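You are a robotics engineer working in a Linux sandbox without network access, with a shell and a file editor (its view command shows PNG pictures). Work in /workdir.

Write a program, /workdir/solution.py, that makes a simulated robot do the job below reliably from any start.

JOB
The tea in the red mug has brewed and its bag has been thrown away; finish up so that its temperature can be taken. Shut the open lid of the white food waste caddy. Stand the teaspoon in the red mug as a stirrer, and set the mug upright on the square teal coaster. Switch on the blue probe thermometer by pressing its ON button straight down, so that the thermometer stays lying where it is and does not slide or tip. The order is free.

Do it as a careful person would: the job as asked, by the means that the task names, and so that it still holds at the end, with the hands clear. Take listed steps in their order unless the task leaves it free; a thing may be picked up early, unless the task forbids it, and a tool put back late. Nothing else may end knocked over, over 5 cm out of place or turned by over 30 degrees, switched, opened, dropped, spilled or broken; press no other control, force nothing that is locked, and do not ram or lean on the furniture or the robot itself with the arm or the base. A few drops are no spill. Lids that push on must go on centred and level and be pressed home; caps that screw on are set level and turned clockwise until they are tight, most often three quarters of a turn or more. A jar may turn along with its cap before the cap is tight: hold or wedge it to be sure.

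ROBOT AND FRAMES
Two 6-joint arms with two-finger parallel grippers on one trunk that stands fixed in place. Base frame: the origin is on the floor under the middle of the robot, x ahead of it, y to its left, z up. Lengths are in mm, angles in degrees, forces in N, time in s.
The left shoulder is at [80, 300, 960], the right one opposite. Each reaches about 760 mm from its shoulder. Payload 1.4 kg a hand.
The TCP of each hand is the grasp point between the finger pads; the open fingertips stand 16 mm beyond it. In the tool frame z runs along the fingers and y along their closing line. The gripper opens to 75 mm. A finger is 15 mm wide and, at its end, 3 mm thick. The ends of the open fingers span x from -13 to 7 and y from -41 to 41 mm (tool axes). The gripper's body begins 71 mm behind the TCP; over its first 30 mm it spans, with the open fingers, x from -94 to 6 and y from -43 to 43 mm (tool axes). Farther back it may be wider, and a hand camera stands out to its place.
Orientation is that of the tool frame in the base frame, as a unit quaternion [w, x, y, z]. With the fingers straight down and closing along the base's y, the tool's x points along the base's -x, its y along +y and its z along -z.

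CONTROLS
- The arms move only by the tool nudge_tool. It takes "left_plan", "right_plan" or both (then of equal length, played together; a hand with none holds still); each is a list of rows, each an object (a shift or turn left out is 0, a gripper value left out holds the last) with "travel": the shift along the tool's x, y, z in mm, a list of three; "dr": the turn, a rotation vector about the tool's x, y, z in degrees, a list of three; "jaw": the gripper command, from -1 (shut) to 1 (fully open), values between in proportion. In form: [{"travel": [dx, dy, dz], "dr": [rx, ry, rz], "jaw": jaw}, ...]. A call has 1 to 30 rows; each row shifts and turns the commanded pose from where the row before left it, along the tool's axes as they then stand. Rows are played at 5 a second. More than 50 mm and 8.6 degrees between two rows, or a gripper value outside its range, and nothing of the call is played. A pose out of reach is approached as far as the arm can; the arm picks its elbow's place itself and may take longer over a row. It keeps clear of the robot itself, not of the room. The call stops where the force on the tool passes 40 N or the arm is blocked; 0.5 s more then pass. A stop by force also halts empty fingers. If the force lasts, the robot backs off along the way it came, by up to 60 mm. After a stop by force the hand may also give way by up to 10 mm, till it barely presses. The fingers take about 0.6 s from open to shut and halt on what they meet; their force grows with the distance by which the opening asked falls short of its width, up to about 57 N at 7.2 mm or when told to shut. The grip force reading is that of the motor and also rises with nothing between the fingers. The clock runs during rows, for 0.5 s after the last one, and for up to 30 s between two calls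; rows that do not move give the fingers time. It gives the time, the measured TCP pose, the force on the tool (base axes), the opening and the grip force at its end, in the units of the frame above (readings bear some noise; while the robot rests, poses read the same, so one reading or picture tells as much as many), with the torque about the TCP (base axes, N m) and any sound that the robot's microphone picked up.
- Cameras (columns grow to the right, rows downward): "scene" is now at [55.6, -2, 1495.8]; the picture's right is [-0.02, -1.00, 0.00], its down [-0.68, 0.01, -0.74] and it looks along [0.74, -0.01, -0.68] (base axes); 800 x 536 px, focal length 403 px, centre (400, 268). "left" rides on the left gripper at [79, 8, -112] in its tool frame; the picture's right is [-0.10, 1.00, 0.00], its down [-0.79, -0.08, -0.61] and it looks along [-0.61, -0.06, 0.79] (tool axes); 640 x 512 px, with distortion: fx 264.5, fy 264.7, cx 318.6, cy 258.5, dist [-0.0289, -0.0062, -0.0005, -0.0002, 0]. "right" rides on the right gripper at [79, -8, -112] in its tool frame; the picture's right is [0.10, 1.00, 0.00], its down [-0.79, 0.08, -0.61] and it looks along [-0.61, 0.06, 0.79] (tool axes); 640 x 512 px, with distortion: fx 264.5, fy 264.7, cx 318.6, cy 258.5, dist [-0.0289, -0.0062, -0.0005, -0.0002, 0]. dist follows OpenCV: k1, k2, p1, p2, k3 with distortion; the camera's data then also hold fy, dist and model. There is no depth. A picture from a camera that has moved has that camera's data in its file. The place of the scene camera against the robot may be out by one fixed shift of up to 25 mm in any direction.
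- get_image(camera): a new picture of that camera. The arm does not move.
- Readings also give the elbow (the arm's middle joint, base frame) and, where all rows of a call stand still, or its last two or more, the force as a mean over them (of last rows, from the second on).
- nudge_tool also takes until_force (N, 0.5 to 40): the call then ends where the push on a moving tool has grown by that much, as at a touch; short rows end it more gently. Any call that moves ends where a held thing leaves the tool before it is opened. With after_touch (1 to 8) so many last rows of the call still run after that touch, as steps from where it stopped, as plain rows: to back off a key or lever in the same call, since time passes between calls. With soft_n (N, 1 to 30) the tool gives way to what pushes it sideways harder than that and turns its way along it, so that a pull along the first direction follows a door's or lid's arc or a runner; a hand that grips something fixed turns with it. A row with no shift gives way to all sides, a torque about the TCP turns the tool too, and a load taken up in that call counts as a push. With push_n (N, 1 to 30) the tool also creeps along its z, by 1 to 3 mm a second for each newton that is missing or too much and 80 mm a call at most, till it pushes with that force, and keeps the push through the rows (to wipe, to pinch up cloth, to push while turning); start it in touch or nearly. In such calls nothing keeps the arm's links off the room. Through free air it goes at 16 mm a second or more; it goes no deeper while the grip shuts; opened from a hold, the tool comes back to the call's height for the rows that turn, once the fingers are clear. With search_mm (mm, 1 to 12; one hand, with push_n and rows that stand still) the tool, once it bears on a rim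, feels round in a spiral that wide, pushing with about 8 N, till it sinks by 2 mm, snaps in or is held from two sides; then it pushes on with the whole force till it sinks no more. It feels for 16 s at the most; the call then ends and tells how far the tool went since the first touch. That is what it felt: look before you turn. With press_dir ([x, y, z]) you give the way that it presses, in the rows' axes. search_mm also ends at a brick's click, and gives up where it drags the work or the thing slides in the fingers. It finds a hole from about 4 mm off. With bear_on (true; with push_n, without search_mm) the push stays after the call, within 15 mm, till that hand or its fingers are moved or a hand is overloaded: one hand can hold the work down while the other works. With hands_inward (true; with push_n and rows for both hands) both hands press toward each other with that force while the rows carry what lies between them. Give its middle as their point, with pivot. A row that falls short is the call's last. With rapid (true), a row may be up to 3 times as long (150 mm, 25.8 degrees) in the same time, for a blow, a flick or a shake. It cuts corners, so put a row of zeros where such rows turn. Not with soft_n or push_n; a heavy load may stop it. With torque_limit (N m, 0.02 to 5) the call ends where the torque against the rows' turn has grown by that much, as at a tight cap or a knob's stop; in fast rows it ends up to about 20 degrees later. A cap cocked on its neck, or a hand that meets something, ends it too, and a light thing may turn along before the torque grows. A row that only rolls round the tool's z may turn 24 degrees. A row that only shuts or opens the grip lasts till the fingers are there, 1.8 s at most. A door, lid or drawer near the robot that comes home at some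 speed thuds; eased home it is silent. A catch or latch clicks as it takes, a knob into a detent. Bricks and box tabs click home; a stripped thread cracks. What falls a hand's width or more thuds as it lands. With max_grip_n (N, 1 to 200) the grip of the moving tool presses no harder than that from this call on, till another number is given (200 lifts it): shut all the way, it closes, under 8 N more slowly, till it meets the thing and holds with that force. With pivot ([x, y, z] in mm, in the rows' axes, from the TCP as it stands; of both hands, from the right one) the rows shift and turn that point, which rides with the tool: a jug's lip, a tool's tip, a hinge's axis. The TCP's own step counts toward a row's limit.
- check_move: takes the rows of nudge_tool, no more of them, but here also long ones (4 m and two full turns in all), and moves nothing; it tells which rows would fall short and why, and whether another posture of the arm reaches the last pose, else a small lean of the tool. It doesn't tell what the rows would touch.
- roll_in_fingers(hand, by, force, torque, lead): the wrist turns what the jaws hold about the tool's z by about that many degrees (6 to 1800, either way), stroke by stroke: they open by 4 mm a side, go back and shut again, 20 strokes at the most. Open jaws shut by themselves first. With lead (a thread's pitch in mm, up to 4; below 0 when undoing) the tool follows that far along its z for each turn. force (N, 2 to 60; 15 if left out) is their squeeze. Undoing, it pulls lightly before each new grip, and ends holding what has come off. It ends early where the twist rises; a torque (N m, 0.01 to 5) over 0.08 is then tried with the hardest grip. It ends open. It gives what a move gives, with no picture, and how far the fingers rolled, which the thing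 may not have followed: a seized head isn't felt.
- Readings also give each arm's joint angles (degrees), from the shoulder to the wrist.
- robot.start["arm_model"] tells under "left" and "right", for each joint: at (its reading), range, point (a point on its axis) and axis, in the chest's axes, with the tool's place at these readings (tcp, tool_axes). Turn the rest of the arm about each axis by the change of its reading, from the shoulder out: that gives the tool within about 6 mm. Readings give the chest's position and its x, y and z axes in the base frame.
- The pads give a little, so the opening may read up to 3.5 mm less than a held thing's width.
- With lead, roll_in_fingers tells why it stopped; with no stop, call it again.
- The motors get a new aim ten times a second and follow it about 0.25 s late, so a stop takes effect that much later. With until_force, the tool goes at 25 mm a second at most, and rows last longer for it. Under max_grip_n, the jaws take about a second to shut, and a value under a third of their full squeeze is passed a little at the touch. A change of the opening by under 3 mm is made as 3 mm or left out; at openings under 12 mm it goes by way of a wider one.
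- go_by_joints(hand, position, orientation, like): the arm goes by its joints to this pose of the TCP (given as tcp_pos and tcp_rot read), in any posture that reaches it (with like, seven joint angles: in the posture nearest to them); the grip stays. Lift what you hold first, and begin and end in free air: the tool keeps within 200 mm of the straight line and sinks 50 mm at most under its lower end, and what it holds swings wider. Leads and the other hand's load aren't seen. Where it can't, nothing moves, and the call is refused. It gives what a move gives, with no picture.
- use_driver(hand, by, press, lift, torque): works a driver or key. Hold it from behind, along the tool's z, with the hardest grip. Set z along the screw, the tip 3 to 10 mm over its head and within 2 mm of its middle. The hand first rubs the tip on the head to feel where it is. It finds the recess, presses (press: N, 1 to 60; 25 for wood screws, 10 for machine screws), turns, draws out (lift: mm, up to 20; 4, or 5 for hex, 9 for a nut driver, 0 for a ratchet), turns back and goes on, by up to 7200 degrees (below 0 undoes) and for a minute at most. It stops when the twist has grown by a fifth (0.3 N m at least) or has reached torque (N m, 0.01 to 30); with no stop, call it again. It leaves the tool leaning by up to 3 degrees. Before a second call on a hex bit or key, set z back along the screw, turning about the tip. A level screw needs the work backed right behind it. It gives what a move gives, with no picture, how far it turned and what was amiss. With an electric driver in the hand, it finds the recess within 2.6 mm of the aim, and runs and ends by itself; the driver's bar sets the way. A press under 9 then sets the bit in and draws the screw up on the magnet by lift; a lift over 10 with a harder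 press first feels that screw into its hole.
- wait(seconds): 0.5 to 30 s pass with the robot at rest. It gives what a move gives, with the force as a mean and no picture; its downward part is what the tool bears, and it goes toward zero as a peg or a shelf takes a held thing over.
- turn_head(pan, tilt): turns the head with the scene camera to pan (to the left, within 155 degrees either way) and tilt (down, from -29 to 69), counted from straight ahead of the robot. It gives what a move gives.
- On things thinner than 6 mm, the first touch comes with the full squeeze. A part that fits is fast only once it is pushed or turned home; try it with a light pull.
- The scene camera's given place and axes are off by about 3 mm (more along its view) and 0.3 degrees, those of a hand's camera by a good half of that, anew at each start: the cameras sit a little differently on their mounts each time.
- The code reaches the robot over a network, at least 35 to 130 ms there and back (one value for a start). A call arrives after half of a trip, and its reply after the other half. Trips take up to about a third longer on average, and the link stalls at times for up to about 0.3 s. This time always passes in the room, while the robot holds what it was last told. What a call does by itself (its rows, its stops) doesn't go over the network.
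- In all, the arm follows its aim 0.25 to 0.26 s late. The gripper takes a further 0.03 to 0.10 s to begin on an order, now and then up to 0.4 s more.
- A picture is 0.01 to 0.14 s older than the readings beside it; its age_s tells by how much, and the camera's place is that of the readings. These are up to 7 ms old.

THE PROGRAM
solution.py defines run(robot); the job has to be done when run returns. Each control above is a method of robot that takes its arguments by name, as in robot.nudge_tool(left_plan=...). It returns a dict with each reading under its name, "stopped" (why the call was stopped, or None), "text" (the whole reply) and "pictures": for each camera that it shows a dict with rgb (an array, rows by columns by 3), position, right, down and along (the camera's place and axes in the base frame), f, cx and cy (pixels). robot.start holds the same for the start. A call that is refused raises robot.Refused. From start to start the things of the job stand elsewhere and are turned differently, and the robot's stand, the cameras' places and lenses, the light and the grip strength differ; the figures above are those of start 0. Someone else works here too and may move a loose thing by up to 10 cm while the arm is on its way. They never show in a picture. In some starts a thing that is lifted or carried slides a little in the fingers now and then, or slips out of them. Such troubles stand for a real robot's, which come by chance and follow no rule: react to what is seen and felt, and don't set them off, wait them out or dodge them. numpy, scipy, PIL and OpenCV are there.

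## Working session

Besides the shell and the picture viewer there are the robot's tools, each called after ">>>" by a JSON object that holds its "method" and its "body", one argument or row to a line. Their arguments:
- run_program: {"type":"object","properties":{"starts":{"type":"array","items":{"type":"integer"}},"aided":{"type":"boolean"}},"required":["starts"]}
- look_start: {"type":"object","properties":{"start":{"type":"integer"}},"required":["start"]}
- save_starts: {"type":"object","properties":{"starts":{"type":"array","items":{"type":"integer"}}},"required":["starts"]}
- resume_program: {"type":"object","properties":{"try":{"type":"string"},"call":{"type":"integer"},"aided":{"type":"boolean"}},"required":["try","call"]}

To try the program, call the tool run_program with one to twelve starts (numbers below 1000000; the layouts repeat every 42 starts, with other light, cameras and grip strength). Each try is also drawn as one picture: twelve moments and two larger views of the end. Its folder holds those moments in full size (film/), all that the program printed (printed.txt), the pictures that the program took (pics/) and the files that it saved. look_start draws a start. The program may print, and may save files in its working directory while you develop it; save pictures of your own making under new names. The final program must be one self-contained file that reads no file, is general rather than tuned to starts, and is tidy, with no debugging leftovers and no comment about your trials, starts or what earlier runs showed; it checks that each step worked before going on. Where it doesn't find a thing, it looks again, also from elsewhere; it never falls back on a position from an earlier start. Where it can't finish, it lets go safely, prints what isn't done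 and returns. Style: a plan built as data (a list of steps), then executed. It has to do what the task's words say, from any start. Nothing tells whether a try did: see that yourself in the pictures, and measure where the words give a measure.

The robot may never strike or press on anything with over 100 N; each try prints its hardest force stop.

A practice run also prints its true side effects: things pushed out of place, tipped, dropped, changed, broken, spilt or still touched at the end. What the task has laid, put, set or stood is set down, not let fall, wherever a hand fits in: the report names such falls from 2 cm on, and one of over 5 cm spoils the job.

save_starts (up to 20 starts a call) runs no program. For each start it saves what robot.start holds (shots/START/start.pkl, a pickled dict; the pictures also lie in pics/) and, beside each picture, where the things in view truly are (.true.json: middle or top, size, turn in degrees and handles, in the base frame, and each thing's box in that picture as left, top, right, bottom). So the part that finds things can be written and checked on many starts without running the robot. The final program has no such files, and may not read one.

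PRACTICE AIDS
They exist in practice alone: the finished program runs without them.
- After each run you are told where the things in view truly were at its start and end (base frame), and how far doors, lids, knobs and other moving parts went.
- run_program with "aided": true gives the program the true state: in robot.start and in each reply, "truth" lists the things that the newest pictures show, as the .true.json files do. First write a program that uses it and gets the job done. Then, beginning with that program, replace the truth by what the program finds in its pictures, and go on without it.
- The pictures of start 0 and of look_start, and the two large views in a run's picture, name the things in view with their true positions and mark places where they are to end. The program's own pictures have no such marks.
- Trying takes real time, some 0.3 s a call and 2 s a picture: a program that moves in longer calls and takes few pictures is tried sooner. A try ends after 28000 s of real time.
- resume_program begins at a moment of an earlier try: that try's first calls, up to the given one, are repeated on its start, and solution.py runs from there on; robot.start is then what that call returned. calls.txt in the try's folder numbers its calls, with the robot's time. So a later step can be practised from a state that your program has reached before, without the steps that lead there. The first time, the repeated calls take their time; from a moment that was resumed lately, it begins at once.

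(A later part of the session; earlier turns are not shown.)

```bash
cd /workdir && ls && ls src dev runs && cat build.sh && wc -l src/*.py && cat src/10_geom.py src/20_things.py
```

```text
build.sh
dev
old
pics
runs
shots
solution.py
src
start0
tabl.py
dev:
base0.py
c1.py
cal0.py
common.py
e1.py
e2.py
e3.py
e4.py
e5.py
e6.py
err1.py
err2.py
exp_common.py
kin0.py
lib.py
lib0.py
mont.py
t_fing.py
t_fit.py
t_fr.py
t_lid.py
t_man.py
t_pos.py
t_scene.py
t_shape.py
t_shape2.py

runs:
003_start0
004_start0
004_start3
004_start4
005_start6
006_start2
006_start6
007_start1
007_start6
008_start5
009_start14
009_start2
010_start0
011_start11
011_start17
011_start19
011_start22
011_start30
011_start7

src:
10_geom.py
20_things.py
30_view.py
40_see.py
50_hand.py
60_plan.py
#!/bin/bash
# build.sh files... -> solution.py
cat "$@" > /workdir/solution.py
  195 src/10_geom.py
  146 src/20_things.py
   91 src/30_view.py
  173 src/40_see.py
  158 src/50_hand.py
  122 src/60_plan.py
  885 total
import copy
from collections import namedtuple

import cv2
import numpy as np
from scipy.optimize import least_squares
from scipy.spatial import ConvexHull
from scipy.spatial.transform import Rotation

UP = np.array([0.0, 0.0, 1.0])
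WORKTOP = 900.0


class Trouble(Exception):
    """A step did not go as planned."""


# ---------------------------------------------------------------- geometry

def turn(axis, degrees):
    """Rotation matrices about the x (0), y (1) or z (2) axis."""
    a = np.radians(np.asarray(degrees, float))
    i, j = (axis + 1) % 3, (axis + 2) % 3
    m = np.zeros(a.shape + (3, 3))
    m[..., axis, axis] = 1
    m[..., i, i] = m[..., j, j] = np.cos(a)
    m[..., j, i] = np.sin(a)
    m[..., i, j] = -np.sin(a)
    return m


def from_vector(degrees):
    return Rotation.from_rotvec(np.radians(degrees)).as_matrix()


def to_vector(rot):
    return np.degrees(Rotation.from_matrix(rot).as_rotvec())


def inverse(rot):
    return np.swapaxes(rot, -1, -2)


def apply(rot, vector):
    return np.einsum("...ij,...j->...i", rot, np.asarray(vector, float))


def norm(vector):
    return np.sqrt(np.einsum("...i,...i->...", vector, vector))


def unit(vector):
    return vector / np.maximum(norm(vector), 1e-9)[..., None]


def wrap(degrees):
    return (degrees + 180) % 360 - 180


def bearing(vector):
    return np.degrees(np.arctan2(vector[..., 1], vector[..., 0]))


def along(degrees):
    """The level unit vector with this bearing."""
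    return turn(2, degrees)[..., 0]


def aimed(heading, pitch, roll=0.0):
    """Tool axes with the fingers swung from straight down toward a heading."""
    return turn(2, heading) @ turn(1, 180 - np.asarray(pitch, float)) @ turn(2, roll)


def grid(*axes):
    """All combinations of the given values, one flat array for each."""
    return [a.ravel() for a in np.meshgrid(*axes, indexing="ij")]


def vectors(*components):
    return np.stack(np.broadcast_arrays(*components), axis=-1).astype(float)


def box(low, high):
    return vectors(*grid(*zip(low, high)))


class Pose(namedtuple("Pose", "pos rot")):
    """A place with its axes, or an array of such."""

    def __matmul__(self, other):
        return Pose(self.pos + apply(self.rot, other.pos), self.rot @ other.rot)

    def __add__(self, shift):
        return Pose(self.pos + shift, self.rot)

    def pick(self, index):
        return Pose(self.pos[index], self.rot[index])

    def undone(self):
        return Pose(-apply(inverse(self.rot), self.pos), inverse(self.rot))

    def carry(self, points):
        """Points given in the pose's own axes, in the base frame."""
        return self.pos[..., None, :] + np.asarray(points, float) @ inverse(self.rot)

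    def local(self, points):
        return (points - self.pos) @ self.rot

    @property
    def yaw(self):
        return bearing(self.rot[..., 0])

    @property
    def tilt(self):
        return np.degrees(np.arccos(np.clip(self.rot[..., 2, 2], -1, 1)))


def lying(x, y, yaw, height=WORKTOP):
    return Pose(vectors(x, y, height), turn(2, yaw))


def joined(poses):
    return Pose(np.concatenate([p.pos.reshape(-1, 3) for p in poses]),
                np.concatenate([p.rot.reshape(-1, 3, 3) for p in poses]))


def eased(count):
    """Shares of a move, a row each, for it to start and end gently."""
    share = np.arange(1, int(count) + 2)[:, None] / (int(count) + 1)
    return 0.4 * share + 0.6 * share ** 2 * (3 - 2 * share)


def straight(start, end, step):
    """The poses along a straight move; step is a row's mean length."""
    shift, twist = end.pos - start.pos, to_vector(end.rot @ start.rot.T)
    share = eased(max(norm(shift) / step, norm(twist) / min(5.5, 0.4 * step)))
    return Pose(start.pos + share * shift, from_vector(share * twist) @ start.rot)


class Linkage:
    """One arm's kinematics. Its angles are heading, shoulder, elbow, wrist pitch, yaw and roll."""

    def __init__(self, model, chest):
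        joints = [i for i, (low, high) in enumerate(model["range"]) if high > low]
        point = np.array(model["point"])[joints] + chest
        axis = np.array(model["axis"])[joints]
        tool = Pose(np.array(model["tcp"]) + chest, np.array(model["tool_axes"]).T)
        wrist = point[5] + axis[5] * (axis[5] @ (point[4] - point[5]))
        self.base = np.array([point[0, 0], point[0, 1], point[1, 2]])
        self.shoulder = norm(point[1] - self.base)
        self.links = norm(np.diff([point[1], point[2], point[3], wrist], axis=0))
        self.tool = -tool.local(wrist)
        sense = np.sign([axis[0, 2], 1, 1, 1, axis[4] @ tool.rot[:, 0], axis[5] @ tool.rot[:, 2]])
        play = np.array(model["range"])[joints] - np.array(model["at"])[joints, None]
        self.limits = np.sort(self.angles(tool)[:, None] + sense[:, None] * play)
        self.limits[2, 0] = 10.0

    def joints(self, angles):
        """The places of the shoulder, the elbow and the two wrist joints."""
        lean = np.radians(np.cumsum(angles[..., 1:4], axis=-1))
        out = along(angles[..., 0])
        places = [self.base + self.shoulder * out]
        for i, length in enumerate(self.links):
            places.append(places[-1] + length * (np.sin(lean[..., i, None]) * out + np.cos(lean[..., i, None]) * UP))
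        return np.stack(places, axis=-2)

    def pose(self, angles):
        rot = (turn(2, angles[..., 0]) @ turn(1, angles[..., 1:4].sum(axis=-1))
               @ turn(0, angles[..., 4]) @ turn(2, angles[..., 5]))
        return Pose(self.joints(angles)[..., 3, :] + apply(rot, self.tool), rot)

    def angles(self, pose):
        """The angles for a pose; out of reach, the elbow's is negative."""
        wrist = pose.pos - apply(pose.rot, self.tool) - self.base
        heading = bearing(wrist)
        m = turn(2, -heading) @ pose.rot
        lean = np.arctan2(m[..., 0, 2], m[..., 2, 2])
        lean = np.where(lean < -0.5, lean + 2 * np.pi, lean)
        upper, fore, short = self.links
        out = norm(wrist[..., :2]) - self.shoulder - short * np.sin(lean)
        up = wrist[..., 2] - short * np.cos(lean)
        cosine = (out ** 2 + up ** 2 - upper ** 2 - fore ** 2) / (2 * upper * fore)
        elbow = np.arccos(np.clip(cosine, -1, 1))
        shoulder = np.arctan2(out, up) - np.arctan2(fore * np.sin(elbow), upper + fore * np.cos(elbow))
        rest = [shoulder, elbow - np.maximum(cosine - 1, 0), lean - shoulder - elbow,
                -np.arcsin(np.clip(m[..., 1, 2], -1, 1)), np.arctan2(m[..., 1, 0], m[..., 1, 1])]
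        return vectors(heading, *np.degrees(rest))

    def levers(self, angles):
        """Metres that the TCP moves for a radian of each joint, one row a joint."""
        return (self.pose(angles + 0.01 * np.eye(6)).pos - self.pose(angles).pos) / np.radians(10.0)

    def slack(self, angles):
        """Degrees left to the nearest joint limit."""
        return np.minimum(angles - self.limits[:, 0], self.limits[:, 1] - angles).min(axis=-1)


# ---------------------------------------------------------------- the things

class Part:
    """A convex piece of one colour."""

    def __init__(self, colour, *points):
        self.colour, self.points = colour, np.vstack(points)
        hull = ConvexHull(self.points)
        self.planes = np.unique(hull.equations.round(5), axis=0)
        face, corner = grid(range(len(hull.simplices)), range(3))
        other = hull.neighbors[face, corner]
        ends = np.stack([hull.simplices[face, (corner + i) % 3] for i in (1, 2)], axis=1)
        self.edges, self.sides = self.points[ends], hull.equations[np.stack([face, other], axis=1)]

    def outline(self, eye):
        """The edges that bound the piece as seen from a point."""
        facing = self.sides @ np.r_[eye, 1] > 0
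        return self.edges[facing[:, 0] & ~facing[:, 1]]

    def hit(self, eye, rays):
        """How far each ray runs before it meets the piece."""
        speed = rays @ self.planes[:, :3].T
        run = -(self.planes @ np.r_[eye, 1]) / np.where(np.abs(speed) < 1e-9, 1e-9, speed)
        enter = np.where(speed < 0, run, 0).max(axis=-1)
        return np.where(enter < np.where(speed < 0, np.inf, run).min(axis=-1), enter, np.inf)


def ring(length, width, radius, height, middle=0.0):
    """A level rectangle with rounded corners, by its half sizes."""
    angles = np.concatenate([np.linspace(a, a + 90, 7) for a in range(0, 360, 90)])
    corners = np.repeat([[1, 1, 0], [-1, 1, 0], [-1, -1, 0], [1, -1, 0]], 7, axis=0)
    return corners * [length - radius, width - radius, 0] + radius * along(angles) + [middle, 0, height]


def disc(radius, height, middle=0.0):
    return radius * along(np.arange(0, 360, 10)) + [middle, 0, height]


def tube(colour, radius, line):
    """Round bars that join points given as (x, z)."""
    ball = radius * unit(np.delete(vectors(*grid(*[(-1, 0, 1)] * 3)), 13, axis=0))
    return [Part(colour, ball + [a[0], 0, a[1]], ball + [b[0], 0, b[1]]) for a, b in zip(line, line[1:])]


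def block(low, high, rounding=0.0):
    """An obstacle: a box with rounded upright edges."""
    return (np.add(low, high) / 2, np.subtract(high, low) / 2, rounding)


class Thing:
    """Coloured parts to recognise it by, blocks to keep clear of, and balls (x, y, z, radius) that it sweeps."""

    def __init__(self, name, parts, blocks, balls=()):
        self.name, self.parts, self.blocks, self.balls = name, parts, blocks, np.array(balls, float)
        self.pose = None

    def at(self, pose):
        other = copy.copy(self)
        other.pose = pose
        return other

    def corners(self):
        points = np.vstack([part.points for part in self.parts])
        return self.pose.carry(box(points.min(axis=0), points.max(axis=0)))

    def gap(self, points):
        local, gaps = self.pose.local(points), []
        for middle, half, rounding in self.blocks:
            out = np.abs(local - middle) - half
            level = norm(np.maximum(out[..., :2] + rounding, 0)) - rounding
            gaps.append(np.hypot(np.maximum(level, 0), np.maximum(out[..., 2], 0))
                        + np.minimum(np.maximum(level, out[..., 2]), 0))
        return np.min(gaps, axis=0)


MUG_HEIGHT, MUG_FLOOR, MUG_WEIGHT = 92.0, 6.0, 4.5
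COASTER_HEIGHT = 6.0
SPOON_TIP = np.array([67.0, 0.0, 7.0])
BUTTON = np.array([-34.0, 0.0, 21.0])
HINGE = np.array([30.0, 0.0, 218.0])
LID_OPEN = 75.0


def make_mug():
    """Its x points to the handle."""
    handle = tube("red", 5.5, [(39, 75), (61, 75), (72, 66), (72, 33), (61, 20), (39, 19)])
    body = [Part("red", disc(37, 0), disc(39, 4), disc(39, MUG_HEIGHT)),
            Part("white", disc(35, MUG_HEIGHT - 1), disc(35, MUG_HEIGHT + 0.1))]
    blocks = [block([-39, -39, 0], [39, 39, MUG_HEIGHT], 39), block([39, -6, 14], [78, 6, 81])]
    return Thing("mug", body + handle, blocks, [[0, 0, 0, 40], [0, 0, 70, 40], [62, 0, 20, 16], [62, 0, 65, 16]])


def make_coaster():
    low, high = [-47.5, -47.5, 0], [47.5, 47.5, COASTER_HEIGHT]
    return Thing("coaster", [Part("teal", box([-47.5, -47.5, 5], high))], [block(low, high)])


def make_thermometer():
    """Its origin lies under the middle of the body, and its x points along the probe."""
    body = [ring(50 - inset, 16 - inset, 4 - inset / 2, z) for z, inset in ((0, 3), (3, 0), (13, 0), (16, 3))]
    parts = [Part("blue", *body), Part("white", disc(8, 16, BUTTON[0]), disc(8, BUTTON[2], BUTTON[0]))]
    return Thing("thermometer", parts + tube("steel", 1.8, [(50, 8), (163, 8)]),
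                 [block([-50, -16, 0], [50, 16, 21]), block([50, -2, 0], [165, 2, 10])])


def make_spoon():
    """Its x points from the handle to the bowl."""
    stations = [(-67, 2, 2), (-64, 4.5, 2), (-55, 6, 2), (10, 3, 8), (27, 3, 7)]
    handle = [[x, side * half, z - under] for x, half, z in stations for side in (-1, 1) for under in (0, 1.5)]
    bowl = disc(1, 0) * [21.5, 14, 0] + [45.5, 0, 7]
    parts = [Part("steel", handle[:16]), Part("steel", handle[12:]), Part("steel", bowl, [[45, 0, 0]])]
    balls = [[-60, 0, 4, 8], [-30, 0, 4, 7], [-5, 0, 6, 7], [20, 0, 6, 8], [50, 0, 5, 17]]
    return Thing("spoon", parts, [block([-67, -6, 0], [25, 6, 9]), block([24, -14, 0], [67, 14, 9], 12)], balls)


def lid_pose(angle):
    """The lid's axes in the caddy's."""
    return Pose(HINGE, turn(1, angle))


def make_caddy(angle=LID_OPEN):
    """Its x points to the back; the lid stands open by the angle."""
    lid = [("grey", [ring(66, 93, 30, 0, -30), ring(62, 94, 30, 29, -30), ring(59, 76, 27, 56, -30)]),
           ("white", [ring(57, 63, 10, 49, -36), ring(53, 60, 10, 60, -36)]),
           ("grey", [box([-118, -27, 0], [-95, 27, 11])])]
    lid = [Part(colour, lid_pose(angle).carry(np.vstack(points))) for colour, points in lid]
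    body = [Part("white", ring(50, 74, 16, 0), ring(63, 89, 25, 176)),
            Part("green", ring(64, 91, 26, 176), ring(67, 93, 26, 215)),
            Part("inside", ring(64, 90, 24, 214), ring(64, 90, 24, 215.1))]
    points = np.vstack([part.points for part in lid])
    blocks = [block([-58, -83, 0], [58, 83, 100], 18), block([-67, -93, 100], [67, 93, 218], 18),
              block(points.min(axis=0), points.max(axis=0))]
    caddy = Thing("caddy", body + lid, blocks)
    caddy.angle = angle
    return caddy


def make_room(front, caddy):
    """The worktop with its front edge, and the wall, the cupboard and the trunk around the work."""
    home = Pose(np.zeros(3), np.eye(3))
    walls = [block([front + 600, -2000, 0], [3000, 2000, 3000]), block([front + 280, -2000, 1360], [3000, 2000, 3000]),
             block([front + 300, -2000, 0], [3000, caddy.pose.pos[1] - 650, 3000]), block([-200, -160, 0], [150, 160, 1600])]
    return [Thing("worktop", [], [block([front, -2000, 0], [3000, 2000, WORKTOP])]).at(home),
            Thing("walls", [], walls).at(home)]
```

```bash
cd /workdir && cat src/30_view.py src/40_see.py
```

```text
# ---------------------------------------------------------------- pictures

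class View:
    """A picture with its camera."""

    def __init__(self, picture):
        self.rgb = np.ascontiguousarray(picture["rgb"])
        axes = np.stack([picture["right"], picture["down"], picture["along"]], axis=1)
        self.pose = Pose(np.array(picture["position"], float), Rotation.from_matrix(axes).as_matrix())
        self.focal = np.array([picture["f"], picture.get("fy", picture["f"])])
        self.centre = np.array([picture["cx"], picture["cy"]]) - 0.5
        self.radial = np.array(picture.get("dist", np.zeros(5)))[:2]
        self.clear = np.ones(self.rgb.shape[:2], np.uint8)
        self.smooth = cv2.GaussianBlur(self.rgb.astype(np.float32), (0, 0), 0.6)

    def stretch(self, xy):
        r2 = np.minimum((xy ** 2).sum(-1, keepdims=True), 3.0)
        return 1 + self.radial[0] * r2 + self.radial[1] * r2 ** 2

    def project(self, points):
        local = self.pose.local(points)
        xy = local[..., :2] / np.maximum(local[..., 2:], 1e-3)
        return self.centre + self.focal * xy * self.stretch(xy)

    def rays(self, pixels):
        xy = seen = (np.asarray(pixels, float) - self.centre) / self.focal
        for _ in range(6):
            xy = seen / self.stretch(xy)
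        return vectors(xy[..., 0], xy[..., 1], 1) @ self.pose.rot.T

    def on_level(self, pixels, height):
        """Where the pixels' rays meet a level plane."""
        rays = self.rays(pixels)
        return self.pose.pos + rays * (height - self.pose.pos[2]) / np.minimum(rays[..., 2:], -1e-3)

    def colours(self, pixels):
        return sample(self.smooth, pixels)

    def shows(self, pixels):
        """Whether pixels lie in the picture and are not covered by the robot."""
        return sample(self.clear, pixels) > 0

    def hide(self, points, margin=0):
        """Marks the convex hull of points as covered."""
        ahead = points[self.pose.local(points)[:, 2] > 5]
        if len(ahead) > 2:
            hull = cv2.convexHull(np.clip(self.project(ahead), -4000, 4000).astype(np.int32))
            cv2.fillConvexPoly(self.clear, hull, 0)
            cv2.polylines(self.clear, [hull], True, 0, 2 * margin + 1)


def sample(image, pixels):
    """The image's values at an array of pixels; zero outside."""
    shape = pixels.shape[:-1] + image.shape[2:]
    if not pixels.size:
        return np.zeros(shape)
    places = np.clip(pixels, -9, 9000).astype(np.float32).reshape(-1, pixels.shape[-2], 2)
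    return cv2.remap(image, places, None, cv2.INTER_LINEAR).reshape(shape)


def edge_planes(view):
    """Normals of the planes through the camera and the picture's straight edges, with weights."""
    grey = cv2.cvtColor(view.rgb, cv2.COLOR_RGB2GRAY)
    grey = (255 * (grey / 255.0) ** 0.6).astype(np.uint8)
    found = cv2.createLineSegmentDetector().detect(grey)[0]
    ends = np.zeros((0, 2, 2)) if found is None else found.reshape(-1, 2, 2)
    length = norm(ends[:, 0] - ends[:, 1])
    keep = (length > 18) & view.shows(ends).all(axis=1) & view.shows(ends.mean(axis=1))
    rays = view.rays(ends[keep])
    return unit(np.cross(rays[:, 0], rays[:, 1])), np.minimum(length[keep], 80) / 40


def off_square(normals):
    """Degrees by which each edge misses the nearest of the room's three directions."""
    return np.degrees(np.abs(normals).min(axis=-1))


def room_turn(view):
    """The small turn that makes the picture's edges plumb, level and square, and its support."""
    normals, weight = edge_planes(view)
    if len(normals) < 12:
        return np.zeros(3), 0.0
    trials = vectors(*grid(*[np.arange(-9, 9.1, 1.5)] * 3))
    misses = off_square(normals @ inverse(from_vector(trials)))
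    best = trials[np.argmax(np.exp(-(misses / 1.2) ** 2) @ weight)]
    for scale in (0.8, 0.3):
        best = least_squares(lambda v: off_square(normals @ from_vector(v).T) * weight, best,
                             loss="arctan", f_scale=scale).x
    return best, weight[off_square(normals @ from_vector(best).T) < 0.6].sum()


# ---------------------------------------------------------------- finding things in pictures

# How a colour stands out: weights of red, green and blue, scaled so that a clear edge gives a contrast of 1.
TINTS = {"red": [4, -2, -2], "teal": [-7, 3.5, 3.5], "blue": [-7, 0, 7], "green": [-9, 20, -11]}
# Ranges of hue and the least saturation, to find patches worth a closer look, with the height of their middle.
PATCHES = {"mug": (-16, 14, 0.5, 46), "coaster": (150, 192, 0.3, 6), "thermometer": (190, 225, 0.25, 12),
           "caddy": (58, 110, 0.15, 197)}

Contour = namedtuple("Contour", "points pixels normals tints")
Fix = namedtuple("Fix", "pose support seen doubt")


def contour(view, thing, others=(), spacing=3.0):
    """Points at which a thing's colours should end in a picture, with the outward normals there."""
    points, ahead, colours = [], [], []
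    for part in thing.parts:
        edges = part.outline(thing.pose.local(view.pose.pos)).reshape(-1, 2, 3)
        ends = view.project(thing.pose.carry(edges))
        length = np.minimum(norm(ends[:, 1] - ends[:, 0]), 500)
        at = np.arange(spacing / 2, length.sum(), spacing)
        i = np.searchsorted(np.cumsum(length), at)
        way = edges[i, 0] - edges[i, 1]
        points.append(edges[i, 1] + way * ((np.cumsum(length)[i] - at) / length[i])[:, None])
        ahead.append(points[-1] + 0.1 * unit(way))
        colours += [part.colour] * len(at)
    points, colours = np.vstack(points), np.array(colours)
    pixels = view.project(thing.pose.carry(points))
    normals = unit(view.project(thing.pose.carry(np.vstack(ahead))) - pixels)[:, ::-1] * [1, -1]
    rays = view.rays(pixels + np.array([-2.2, -0.7, 0.7, 2.2])[:, None, None] * normals)
    parts = [(t.pose, part) for t in (thing, *others) for part in t.parts]
    runs = [part.hit(pose.local(view.pose.pos), rays @ pose.rot) for pose, part in parts]
    across = np.array([part.colour for _, part in parts] + [""])[np.argmin(runs + [np.full(rays.shape[:2], 1e6)], axis=0)]
    outward = across[1] == colours
    normals, across = np.where(outward[:, None], normals, -normals), np.where(outward, across, across[::-1])
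    tints = np.array([TINTS.get(a, -np.array(TINTS.get(b, [0, 0, 0]))) for a, b in across[1:3].T]).reshape(-1, 3)
    narrow = (np.isin(across[1:3], list(TINTS)) & (across[1:3] != across[::3])).any(axis=0)
    keep = (across[1] == colours) & (across[2] != colours) & ~narrow
    keep &= view.shows(pixels - 3 * normals) & view.shows(pixels + 3 * normals)
    return Contour(points[keep], pixels[keep], normals[keep], tints[keep].astype(np.float32))


def contrast(view, pixels, line, reach):
    """How much the picture changes across a contour, in the sense that its colours call for; 1 is a clear edge."""
    inner, outer = (view.colours(pixels + side * reach * line.normals) for side in (-1, 1))
    level = inner.sum(-1) + 30, outer.sum(-1) + 30
    tinted = ((inner - outer) * line.tints).sum(-1) / np.minimum(np.maximum(*level), 1.5 * np.minimum(*level) + 60)
    return np.where(line.tints.any(-1), tinted, np.abs(np.log(level[0] / level[1])) / 0.3)


def search(view, thing, others, turns, span, step, heights=(0,)):
    """Tries a thing at places and turns around its pose, and gives it in the best."""
    shifts = vectors(*grid(*[np.arange(-span, span + 0.1, step)] * 2, heights))
    size = step * view.focal[0] / norm(thing.pose.pos - view.pose.pos)
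    best = -np.inf, thing.pose
    for angle in turns:
        pose = Pose(thing.pose.pos, turn(2, angle) @ thing.pose.rot)
        line = contour(view, thing.at(pose), others, max(2.5, size))
        pixels = view.project(pose.carry(line.points) + shifts[:, None])
        value = np.clip(contrast(view, pixels, line, max(1.5, 0.7 * size)), -0.2, 1) - 0.4
        score = (value * view.shows(pixels)).sum(axis=1) - 0.004 * abs(angle) - 0.002 * norm(shifts)
        if score.max() > best[0]:
            best = score.max(), pose + shifts[score.argmax()]
    return thing.at(best[1])


def snap(view, thing, others, spread, reaches=(7, 4, 3, 2)):
    """Fits a thing's contour to the picture's edges. Spread tells how far it may shift and turn, in its own axes."""
    def moved(x):
        return thing.pose @ Pose(x[..., :3], from_vector(x[..., 3:]))

    x, firmness = np.zeros(6), np.diag(1.0 / np.square(spread))
    known = firmness
    for reach in reaches:
        line = contour(view, thing.at(moved(x)), others)
        if len(line.points) < 8:
            return Fix(thing.pose, 0.0, 0, np.array(spread, float))
        offsets = np.arange(-reach, reach + 0.1, 0.25)[:, None]
        inner, outer = (view.colours(line.pixels + (offsets[..., None] + side) * line.normals) for side in (-0.8, 0.8))
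        slope = np.where(line.tints.any(-1), ((inner - outer) * line.tints).sum(-1), np.abs((inner - outer).sum(-1)))
        found = offsets[(slope * np.exp(-0.5 * (offsets / reach) ** 2)).argmax(axis=0)]
        edge = line.pixels + found * line.normals
        trust = np.clip(contrast(view, edge, line, 1.5), 0, 1) * (np.abs(found[:, 0]) < reach)
        for _ in range(4):
            pixels = view.project(moved(x + 0.1 * np.eye(7, 6, -1)).carry(line.points))
            miss = ((pixels - edge) * line.normals).sum(-1)
            slopes, weight = (miss[1:] - miss[0]) / 0.1, 0.4 * trust / (1 + (miss[0] / (0.3 * reach)) ** 2)
            known = (slopes * weight) @ slopes.T + firmness
            x = x - np.linalg.solve(known, (slopes * weight) @ miss[0] + firmness @ x)
    support = np.clip(contrast(view, pixels[0], line, 1.5), 0, 1).mean()
    return Fix(moved(x), support, len(line.points), np.sqrt(np.diag(np.linalg.inv(known))))


def patch_seeds(view, thing):
    """Places on the worktop that lie under patches of the thing's colour."""
    low, high, saturation, height = PATCHES[thing.name]
    hue, strength, light = np.moveaxis(cv2.cvtColor(view.smooth, cv2.COLOR_RGB2HSV), -1, 0)
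    mask = (np.abs(wrap(hue - (low + high) / 2)) < (high - low) / 2) & (strength > saturation) & (light > 35)
    mask = cv2.morphologyEx(mask.astype(np.uint8) * view.clear, cv2.MORPH_CLOSE, np.ones((3, 3)))
    _, _, stats, middles = cv2.connectedComponentsWithStats(cv2.morphologyEx(mask, cv2.MORPH_OPEN, np.ones((3, 3))))
    places = view.on_level(middles[1:], WORKTOP + height)
    area = stats[1:, cv2.CC_STAT_AREA] * (view.pose.local(places)[:, 2] / view.focal[0]) ** 2
    likely = (area > 500) & (area < 20000) & in_bounds(places)
    back = 55 if thing.name == "caddy" else 0
    return [lying(x + back, y, 0) for x, y, _ in places[likely][np.argsort(-area[likely])[:5]]]


def in_bounds(places):
    """Whether places lie in the part of the worktop that the work could be on."""
    return (places[..., 0] > 300) & (places[..., 0] < 900) & (np.abs(places[..., 1]) < 620)


def spoon_seeds(view, spoon, others, count=6):
    """Poses in which the spoon's outline runs along edges of the worktop as seen from above."""
    cell = 2.0
    x, y = np.meshgrid(np.arange(280, 900, cell), np.arange(-520, 520, cell), indexing="ij")
    pixels = view.project(vectors(x, y, WORKTOP + 5))
    free = copy.copy(view)
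    free.clear = view.clear.copy()
    for other in others:
        for part in other.parts:
            free.hide(other.pose.carry(part.points), margin=2)
    shown = cv2.erode(free.shows(pixels).astype(np.uint8), np.ones((3, 3)))
    light = np.log(view.colours(pixels).sum(axis=-1) + 30)
    slope = cv2.Sobel(light, cv2.CV_32F, 0, 1) + 1j * cv2.Sobel(light, cv2.CV_32F, 1, 0)
    edges = (shown * slope ** 2 / (np.abs(slope) ** 2 + 0.25)).astype(np.complex64)
    above = copy.copy(view)
    above.pose = Pose(np.array([0, 0, WORKTOP + view.focal[0]]), turn(0, 180))
    above.clear = np.ones_like(view.clear)
    line = contour(above, spoon.at(lying(0, 0, 0)), spacing=2)
    yaws, scores = np.arange(0, 360, 4), []
    for yaw in yaws:
        kernel = np.zeros((75, 75), np.complex64)
        cells = np.round(apply(turn(2, yaw), line.points)[:, :2] / cell).astype(int) + 37
        np.add.at(kernel, tuple(cells.T), np.exp(2j * np.radians(yaw - bearing(line.normals))))
        scores.append(sum(cv2.filter2D(part(edges).copy(), -1, part(kernel).copy()) for part in (np.real, np.imag)))
    best, seeds = np.max(scores, axis=0), []
    for _ in range(count):
        i, j = np.unravel_index(best.argmax(), best.shape)
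        seeds.append(lying(x[i, j], y[i, j], yaws[np.argmax([score[i, j] for score in scores])]))
        best[max(i - 8, 0):i + 9, max(j - 8, 0):j + 9] = -np.inf
    return seeds


def front_edge(view):
    """The x of the worktop's front edge, where the dark top ends above the pale doors."""
    x, y = np.meshgrid(np.arange(250, 560, 2.0), np.arange(-260, 260, 4.0), indexing="ij")
    pixels = view.project(vectors(x, y, WORKTOP - 30))
    light = np.where(view.shows(pixels), np.log(view.colours(pixels).sum(axis=-1) + 30), np.nan)
    level = np.nanmedian(light, axis=1)
    return x[np.nanargmax(level[:-6] - level[6:]) + 3, 0]


# For each thing: the turns to try, how far to search around a patch, and the support that a true fit has at least.
HUNTS = {"mug": (range(-180, 180, 12), 24, 0.62), "coaster": (range(-45, 45, 10), 24, 0.6),
         "thermometer": (range(-180, 180, 10), 24, 0.6), "caddy": (range(-20, 21, 10), 48, 0.5),
         "spoon": ([0], 4, 0.6)}


def refine(view, thing, others, turns, span):
    """The best fit of a thing that stands on the worktop within a span of its pose."""
    thing = search(view, thing, others, turns, span, span / 4)
    around = HUNTS["mug"][0] if thing.name == "mug" else (-6, -3, 0, 3, 6)
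    thing = search(view, thing, others, around, 6, 2, heights=(-6, 0, 6))
    return snap(view, thing, others, [30, 30, 5, 0.3, 0.3, 10])


def hunt(view, thing, others):
    """Fits of a thing at each likely place in a picture, the best first."""
    turns, span, _ = HUNTS[thing.name]
    seeds = spoon_seeds(view, thing, others) if thing.name == "spoon" else patch_seeds(view, thing)
    return sorted((refine(view, thing.at(seed), others, turns, span) for seed in seeds), key=lambda fix: -fix.support)
```

```bash
cd /workdir && cat src/50_hand.py src/60_plan.py
```

```text
# ---------------------------------------------------------------- one arm

STIFFNESS = np.array([80.0, 80.0, 80.0, 10.0, 10.0, 10.0])
FRICTION = np.array([0.2, 0.55, 0.4, 0.3, 0.3, 0.28])
FINGER_BALLS = 10


def gripper_outline(opening):
    """Convex pieces of the gripper, as corner points in the tool's axes."""
    half = opening / 2
    finger = np.array([[7, 0, 16], [-13, 0, 16], [7, 4, 16], [-13, 4, 16], [7, 0, -30], [7, 12, -30],
                       [-8, 0, -71], [-8, 28, -71], [-80, 0, -71], [-80, 28, -71]], float) + [0, half, 0]
    reach = max(48, half + 28)
    return [finger, finger * [1, -1, 1], box([-94, -reach, -90], [-2, reach, -68]),
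            box([-80, -45, -200], [-8, 45, -90])]


def fingertip(rot):
    """The way from the TCP to the lowest point of the fingertips, for tool axes."""
    tips = Pose(np.zeros(3), rot).carry([[7, 0, 14], [2, 0, 16], [-5, 0, 15]])
    return np.take_along_axis(tips, tips[..., 2:].argmin(axis=-2)[..., None], axis=-2)[..., 0, :]


class Hand:
    """One arm. Its poses are the read ones, turned by the joints' measured zero errors."""

    def __init__(self, robot, side):
        self.robot, self.side = robot, side
        self.sign = 1 if side == "left" else -1
        self.linkage = Linkage(robot.start["arm_model"][side], np.array(robot.start["chest position"]))
        self.errors, self.offset = np.zeros(6), np.zeros(3)
        self.take(robot.start)
        self.mount = self.pose().undone() @ View(robot.start["pictures"][side]).pose
        self.aim, self.force, self.load = self.here, np.zeros(3), None

    def take(self, reply):
        """Keeps a reply's readings."""
        w, x, y, z = reply[f"{self.side}_tcp_rot"]
        read = Pose(np.array(reply[f"{self.side}_tcp_pos"]), Rotation.from_quat([x, y, z, w]).as_matrix())
        self.here, self.opening = self.linkage.angles(read), reply[f"{self.side}_grip_width"]
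        self.heard = str(reply.get("heard", ""))

    def pose(self, angles=None):
        """The tool's true pose, now or at the given joint angles."""
        return self.linkage.pose((self.here if angles is None else angles) + self.errors) + -self.offset

    def angles(self, pose):
        return self.linkage.angles(pose + self.offset) - self.errors

    def balls(self, angles, opening):
        """Middles and radii of balls that cover the fingers, the hand with its camera, and the arm."""
        finger = np.array([[1, 2, 8, 9], [-3, 4, -12, 14], [-10, 7, -34, 20], [-22, 10, -55, 26], [-58, 10, -58, 20]])
        finger = finger + [0, opening / 2, 0, 0]
        body = [[-18, 26, -86, 25], [-18, -26, -86, 25], [-70, 26, -86, 25], [-70, -26, -86, 25], [-44, 0, -125, 42],
                [86, self.mount.pos[1], -121, 23], [52, 0, -126, 16], [18, 0, -132, 16]]
        tool = np.vstack([finger, finger * [1, -1, 1, 1], body])
        shares = [[0, 0, 0, 1], [0, 0, 1, 0], [0, .25, .75, 0], [0, .5, .5, 0], [0, .75, .25, 0], [0, 1, 0, 0],
                  [.3, .7, 0, 0], [.6, .4, 0, 0]]
        arm = shares @ self.linkage.joints(angles)
        return (np.concatenate([self.pose(angles).carry(tool[:, :3]), arm], axis=-2),
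                np.r_[tool[:, 3], 45, 48, 42, 42, 45, 55, 50, 50])

    def calibrate(self, sightings):
        """Fits the zero errors to pairs of joint angles and the tool's axes seen there; gives the misfit."""
        angles, seen = (np.array(part) for part in zip(*sightings))
        joints, spread = [0, 3, 4, 5], np.array([0.7, 2.0, 2.0, 5.0])

        def misses(x):
            rot = self.linkage.pose(angles + np.bincount(joints, x, 6)).rot
            return np.r_[to_vector(rot @ inverse(seen)).ravel(), 0.2 * x / spread]

        fit = least_squares(misses, np.zeros(4), loss="soft_l1", f_scale=0.3)
        self.errors = np.bincount(joints, fit.x, 6)
        # The read place is about right in the middle of the workspace.
        middle = self.linkage.angles(Pose(np.array([480, 200 * self.sign, 950]), aimed(-15 * self.sign, 20)))
        self.offset = self.linkage.pose(middle + self.errors).pos - self.linkage.pose(middle).pos
        return np.sort(norm(fit.fun[:-4].reshape(-1, 3)))

    def look(self):
        """A picture from this hand's camera, with its pose corrected and the gripper masked."""
        view = View(self.robot.get_image(camera=self.side)["pictures"][self.side])
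        self.here = self.linkage.angles(view.pose @ self.mount.undone())
        view.pose = self.pose() @ self.mount
        for piece in gripper_outline(self.opening):
            view.hide(self.pose().carry(piece), margin=4)
        return view

    def give(self, angles, force):
        """How far the soft joints' aim must lead them for the tool to exert a force."""
        return np.degrees(apply(self.linkage.levers(angles), force) / STIFFNESS)

    def send(self, rows):
        for i in range(0, len(rows), 30):
            reply = self.robot.nudge_tool(**{f"{self.side}_plan": rows[i:i + 30]})
            self.take(reply)
            why = reply["stopped"] or next((key for key in reply if "as far as" in key), None)
            if why:
                self.aim, self.force = self.here, np.zeros(3)
                raise Trouble(f"the {self.side} arm was stopped ({why})")

    def play(self, aims):
        """Sends joint aims as rows."""
        aims = np.clip(aims, self.linkage.limits[:, 0] + 0.5, self.linkage.limits[:, 1] - 0.5)
        pos, rot = self.linkage.pose(np.vstack([self.aim, aims]))
        rows = []
        for i in range(len(aims)):
            shift, twist, axes = pos[i + 1] - pos[i], to_vector(rot[i].T @ rot[i + 1]), rot[i]
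            count = int(max(norm(shift) / 48, norm(twist) / 8.4)) + 1
            for _ in range(count):
                rows.append({"travel": (axes.T @ shift / count).tolist(), "dr": (twist / count).tolist()})
                axes = axes @ from_vector(twist / count)
        self.aim = aims[-1]
        self.send(rows + [{"travel": [0, 0, 0]}])

    def follow(self, path, force=None, trim=False):
        """Goes through joint angles, a row each, leading the joints by their friction and load.

        A lead beyond friction fades on the way, unless the move is a small trim."""
        force = self.force if force is None else force
        lead = self.aim - self.here - self.give(self.here, self.force)
        drag = np.clip(lead, -FRICTION, FRICTION)
        rest, last, aims = lead - drag, self.here, []
        for i, angles in enumerate(path):
            share = (i + 1) / len(path)
            drag = drag + (0.6 if trim else 1) * (np.clip(drag + 4 * (angles - last), -FRICTION, FRICTION) - drag)
            give = self.give(angles, self.force + share * (force - self.force))
            aims.append(angles + give + drag + rest * (1 if trim else 1 - share))
            last = angles
        self.force = force
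        self.play(np.array(aims))

    def go(self, pose, step=20.0, force=None):
        """Goes straight to a pose."""
        path = self.angles(straight(self.pose(), pose, step))
        if self.linkage.slack(path[-1]) < -3:
            raise Trouble(f"a pose is out of the {self.side} arm's reach")
        self.follow(path, force)

    def settle(self, pose, within=1.2, tries=5):
        """Takes out what the soft joints left between the tool and a pose; gives what remains."""
        for _ in range(tries):
            now = self.pose()
            if max(norm(pose.pos - now.pos), norm(to_vector(pose.rot @ now.rot.T))) < within:
                break
            self.follow([self.here + 0.8 * (self.angles(pose) - self.here)], trim=True)
        return norm(pose.pos - self.pose().pos)

    def exert(self, force, rows=2):
        """Changes the force that the tool exerts where it stands."""
        change, self.force = self.give(self.here, force - self.force), force
        self.play(self.aim + np.outer(np.arange(1, rows + 1) / rows, change))

    def set_jaws(self, opening):
        if abs(opening - self.opening) > 2:
            self.send([{"jaw": opening / 37.5 - 1}] * 3)
        return self.opening


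# ---------------------------------------------------------------- keeping clear

def curve(controls, share):
    """Points on cubic curves, given by four control points each."""
    rest = 1 - share
    return np.hstack([rest ** 3, 3 * rest ** 2 * share, 3 * rest * share ** 2, share ** 3]) @ controls


def detours(start, end, spread, dice):
    """Batches of control points from start to end: the straight way first, then ever wider bends."""
    line = start + np.linspace(0, 1, 4)[:, None] * (end - start)
    yield line[None]
    for scale in (0.4, 1.0, 1.0, 1.6, 2.2):
        bend = dice.normal(size=(120, 1, len(start))) + 0.6 * dice.normal(size=(120, 4, len(start)))
        yield line + scale * bend * spread * np.array([0, 1, 1, 0])[:, None]


class Space:
    """What stands in the arms' way, and ways around it."""

    def __init__(self):
        self.things = {t.name: t for t in (make_caddy(), make_mug(), make_coaster(), make_thermometer(), make_spoon())}
        self.room, self.front = [], None
        self.dice = np.random.default_rng(0)

    def known(self, but=()):
        return [t for t in self.things.values() if t.pose is not None and t.name not in but]

    def room_for(self, thing, poses, but=()):
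        """The gap that a thing would leave to the other things, in each of its poses."""
        middles = poses.carry(thing.balls[:, :3])
        gaps = [(other.gap(middles) - thing.balls[:, 3]).min(axis=-1) for other in self.known([thing.name, *but])]
        return np.min(gaps + [np.full(middles.shape[:-2], 200.0)], axis=0)

    def clearance(self, hand, angles, opening=None, touching=(), but=()):
        """The gap that an arm and its load leave, at each set of angles; the fingers may be touching things."""
        middles, radii = hand.balls(angles, hand.opening if opening is None else opening)
        gaps = [np.maximum(middles[..., 0] - 380, middles[..., 1] * hand.sign + 300) - radii]
        if hand.load:
            thing, hold = hand.load
            but, poses = [thing.name, *but], hand.pose(angles) @ hold
            gaps.append(self.room_for(thing, poses, touching)[..., None])
            if "worktop" not in touching:
                gaps.append(poses.carry(thing.balls[:, :3])[..., 2] - thing.balls[:, 3] - WORKTOP)
        for thing in self.known(but) + self.room:
            first = FINGER_BALLS if thing.name in touching else 0
            gaps.append(thing.gap(middles[..., first:, :]) - radii[first:])
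        return np.concatenate(gaps, axis=-1).min(axis=-1)

    def tightness(self, hand, paths, margin, **options):
        """By how much each path of joint angles comes too near to things; its ends may be near."""
        gaps, places = self.clearance(hand, paths, **options), hand.pose(paths).pos
        allowed = [gaps[:, [i]] - 4 + 0.1 * norm(places - places[:, [i]]) for i in (0, -1)]
        return (np.minimum(np.minimum(*allowed), margin) - gaps).max(axis=1)

    def travel(self, hand, goal, margin=25):
        """Takes an arm through free air to a pose."""
        share, end = np.linspace(0, 1, 30)[:, None], hand.angles(goal)
        if hand.linkage.slack(end) < -2:
            raise Trouble(f"a pose is out of the {hand.side} arm's reach")
        for controls in detours(hand.here, end, np.array([20, 20, 30, 30, 20, 25]), self.dice):
            controls[:, 1:3] = np.clip(controls[:, 1:3], *hand.linkage.limits.T)
            paths = curve(controls, share)
            length = norm(np.diff(hand.pose(paths).pos, axis=1)).sum(axis=1)
            sweep = np.abs(np.diff(paths, axis=1)).max(axis=2).sum(axis=1)
            rows = np.where(self.tightness(hand, paths, margin) <= 0, np.maximum(length / 24, sweep / 4.5), np.inf)
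            if np.isfinite(rows.min()):
                return hand.follow(curve(controls[rows.argmin()], eased(rows.min())))
        raise Trouble(f"no free way for the {hand.side} arm")

    def level_way(self, hand, thing, hold, start, end):
        """Joint angles, a row each, that carry a held thing upright between two poses; None if there is no way."""
        def angles(controls, share):
            x, y, z, yaw = np.moveaxis(curve(controls, share), -1, 0)
            poses = lying(x, y, yaw, z)
            return hand.angles(poses @ hold.undone()), poses

        twist = wrap(end.yaw - start.yaw)
        ends = np.r_[start.pos, start.yaw], np.r_[end.pos, start.yaw + twist]
        for controls in detours(*ends, np.array([60, 60, 0, 12]), self.dice):
            paths, poses = angles(controls, np.linspace(0, 1, 24)[:, None])
            slack = hand.linkage.slack(paths)
            load, hand.load = hand.load, (thing, hold)
            tight = self.tightness(hand, paths, 14, opening=10, touching=("worktop", "coaster"))
            hand.load = load
            fits = (tight <= 0) & (slack.min(axis=1) > np.minimum(slack[:, [0, -1]].min(axis=1), 2) - 1)
            fits &= poses.pos[..., 0].min(axis=1) > min(self.front + 70, start.pos[0], end.pos[0]) - 1
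            length = np.where(fits, norm(np.diff(poses.pos, axis=1)).sum(axis=1), np.inf)
            if fits.any():
                return angles(controls[length.argmin()], eased(max(length.min() / 12, abs(twist) / 3.5)))[0]
        return None

    def vantage(self, hands, points, distance, steep=55, avoid=()):
        """The hand and the tool's pose that best show some points, from a place away from those to avoid."""
        middle, best = points.mean(axis=0), (np.inf, None, None)
        for hand in hands:
            swing, pitch, roll, away = grid(range(-60, 61, 15), range(-10, 95, 10), range(-60, 61, 30),
                                            distance * np.array([0.85, 1, 1.2, 1.45, 1.8]))
            rot = aimed(bearing(middle - hand.linkage.base) + swing, pitch, roll)
            sight = apply(rot, [-0.2, 0, 0.98])
            eye = middle - away[:, None] * sight
            tool = Pose(eye - apply(rot, hand.mount.pos), rot)
            angles = hand.angles(tool)
            local = (points - eye[:, None]) @ (rot @ hand.mount.rot)
            across, down = local[..., 0] / local[..., 2], local[..., 1] / local[..., 2]
            cost = 6 * ((np.abs(across) > 1) | (down < -0.88) | (down > -0.17)).mean(axis=1)
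            cost += away / distance + np.abs(np.degrees(np.arcsin(-sight[:, 2])) - steep) / 30
            cost += (np.abs(swing) + np.abs(roll)) / 150 + 0.2 * (hand.sign * middle[1] < 0)
            for place in avoid:
                cost += 4 * (norm(eye - place) < 0.45 * distance)
            usable = np.flatnonzero(hand.linkage.slack(angles) > 6)
            usable = usable[self.clearance(hand, angles[usable]) > 35]
            line = middle + np.linspace(0.3, 1, 8)[:, None] * (eye[usable, None] - middle)
            for thing in self.known():
                cost[usable] += 3 * (thing.gap(line).min(axis=1) < 15) * (thing.gap(middle) > 5)
            if len(usable) and cost[usable].min() < best[0]:
                best = cost[usable].min(), hand, tool.pick(usable[cost[usable].argmin()])
        if best[1] is None:
            raise Trouble("no place to look from")
        return best[1:]
```

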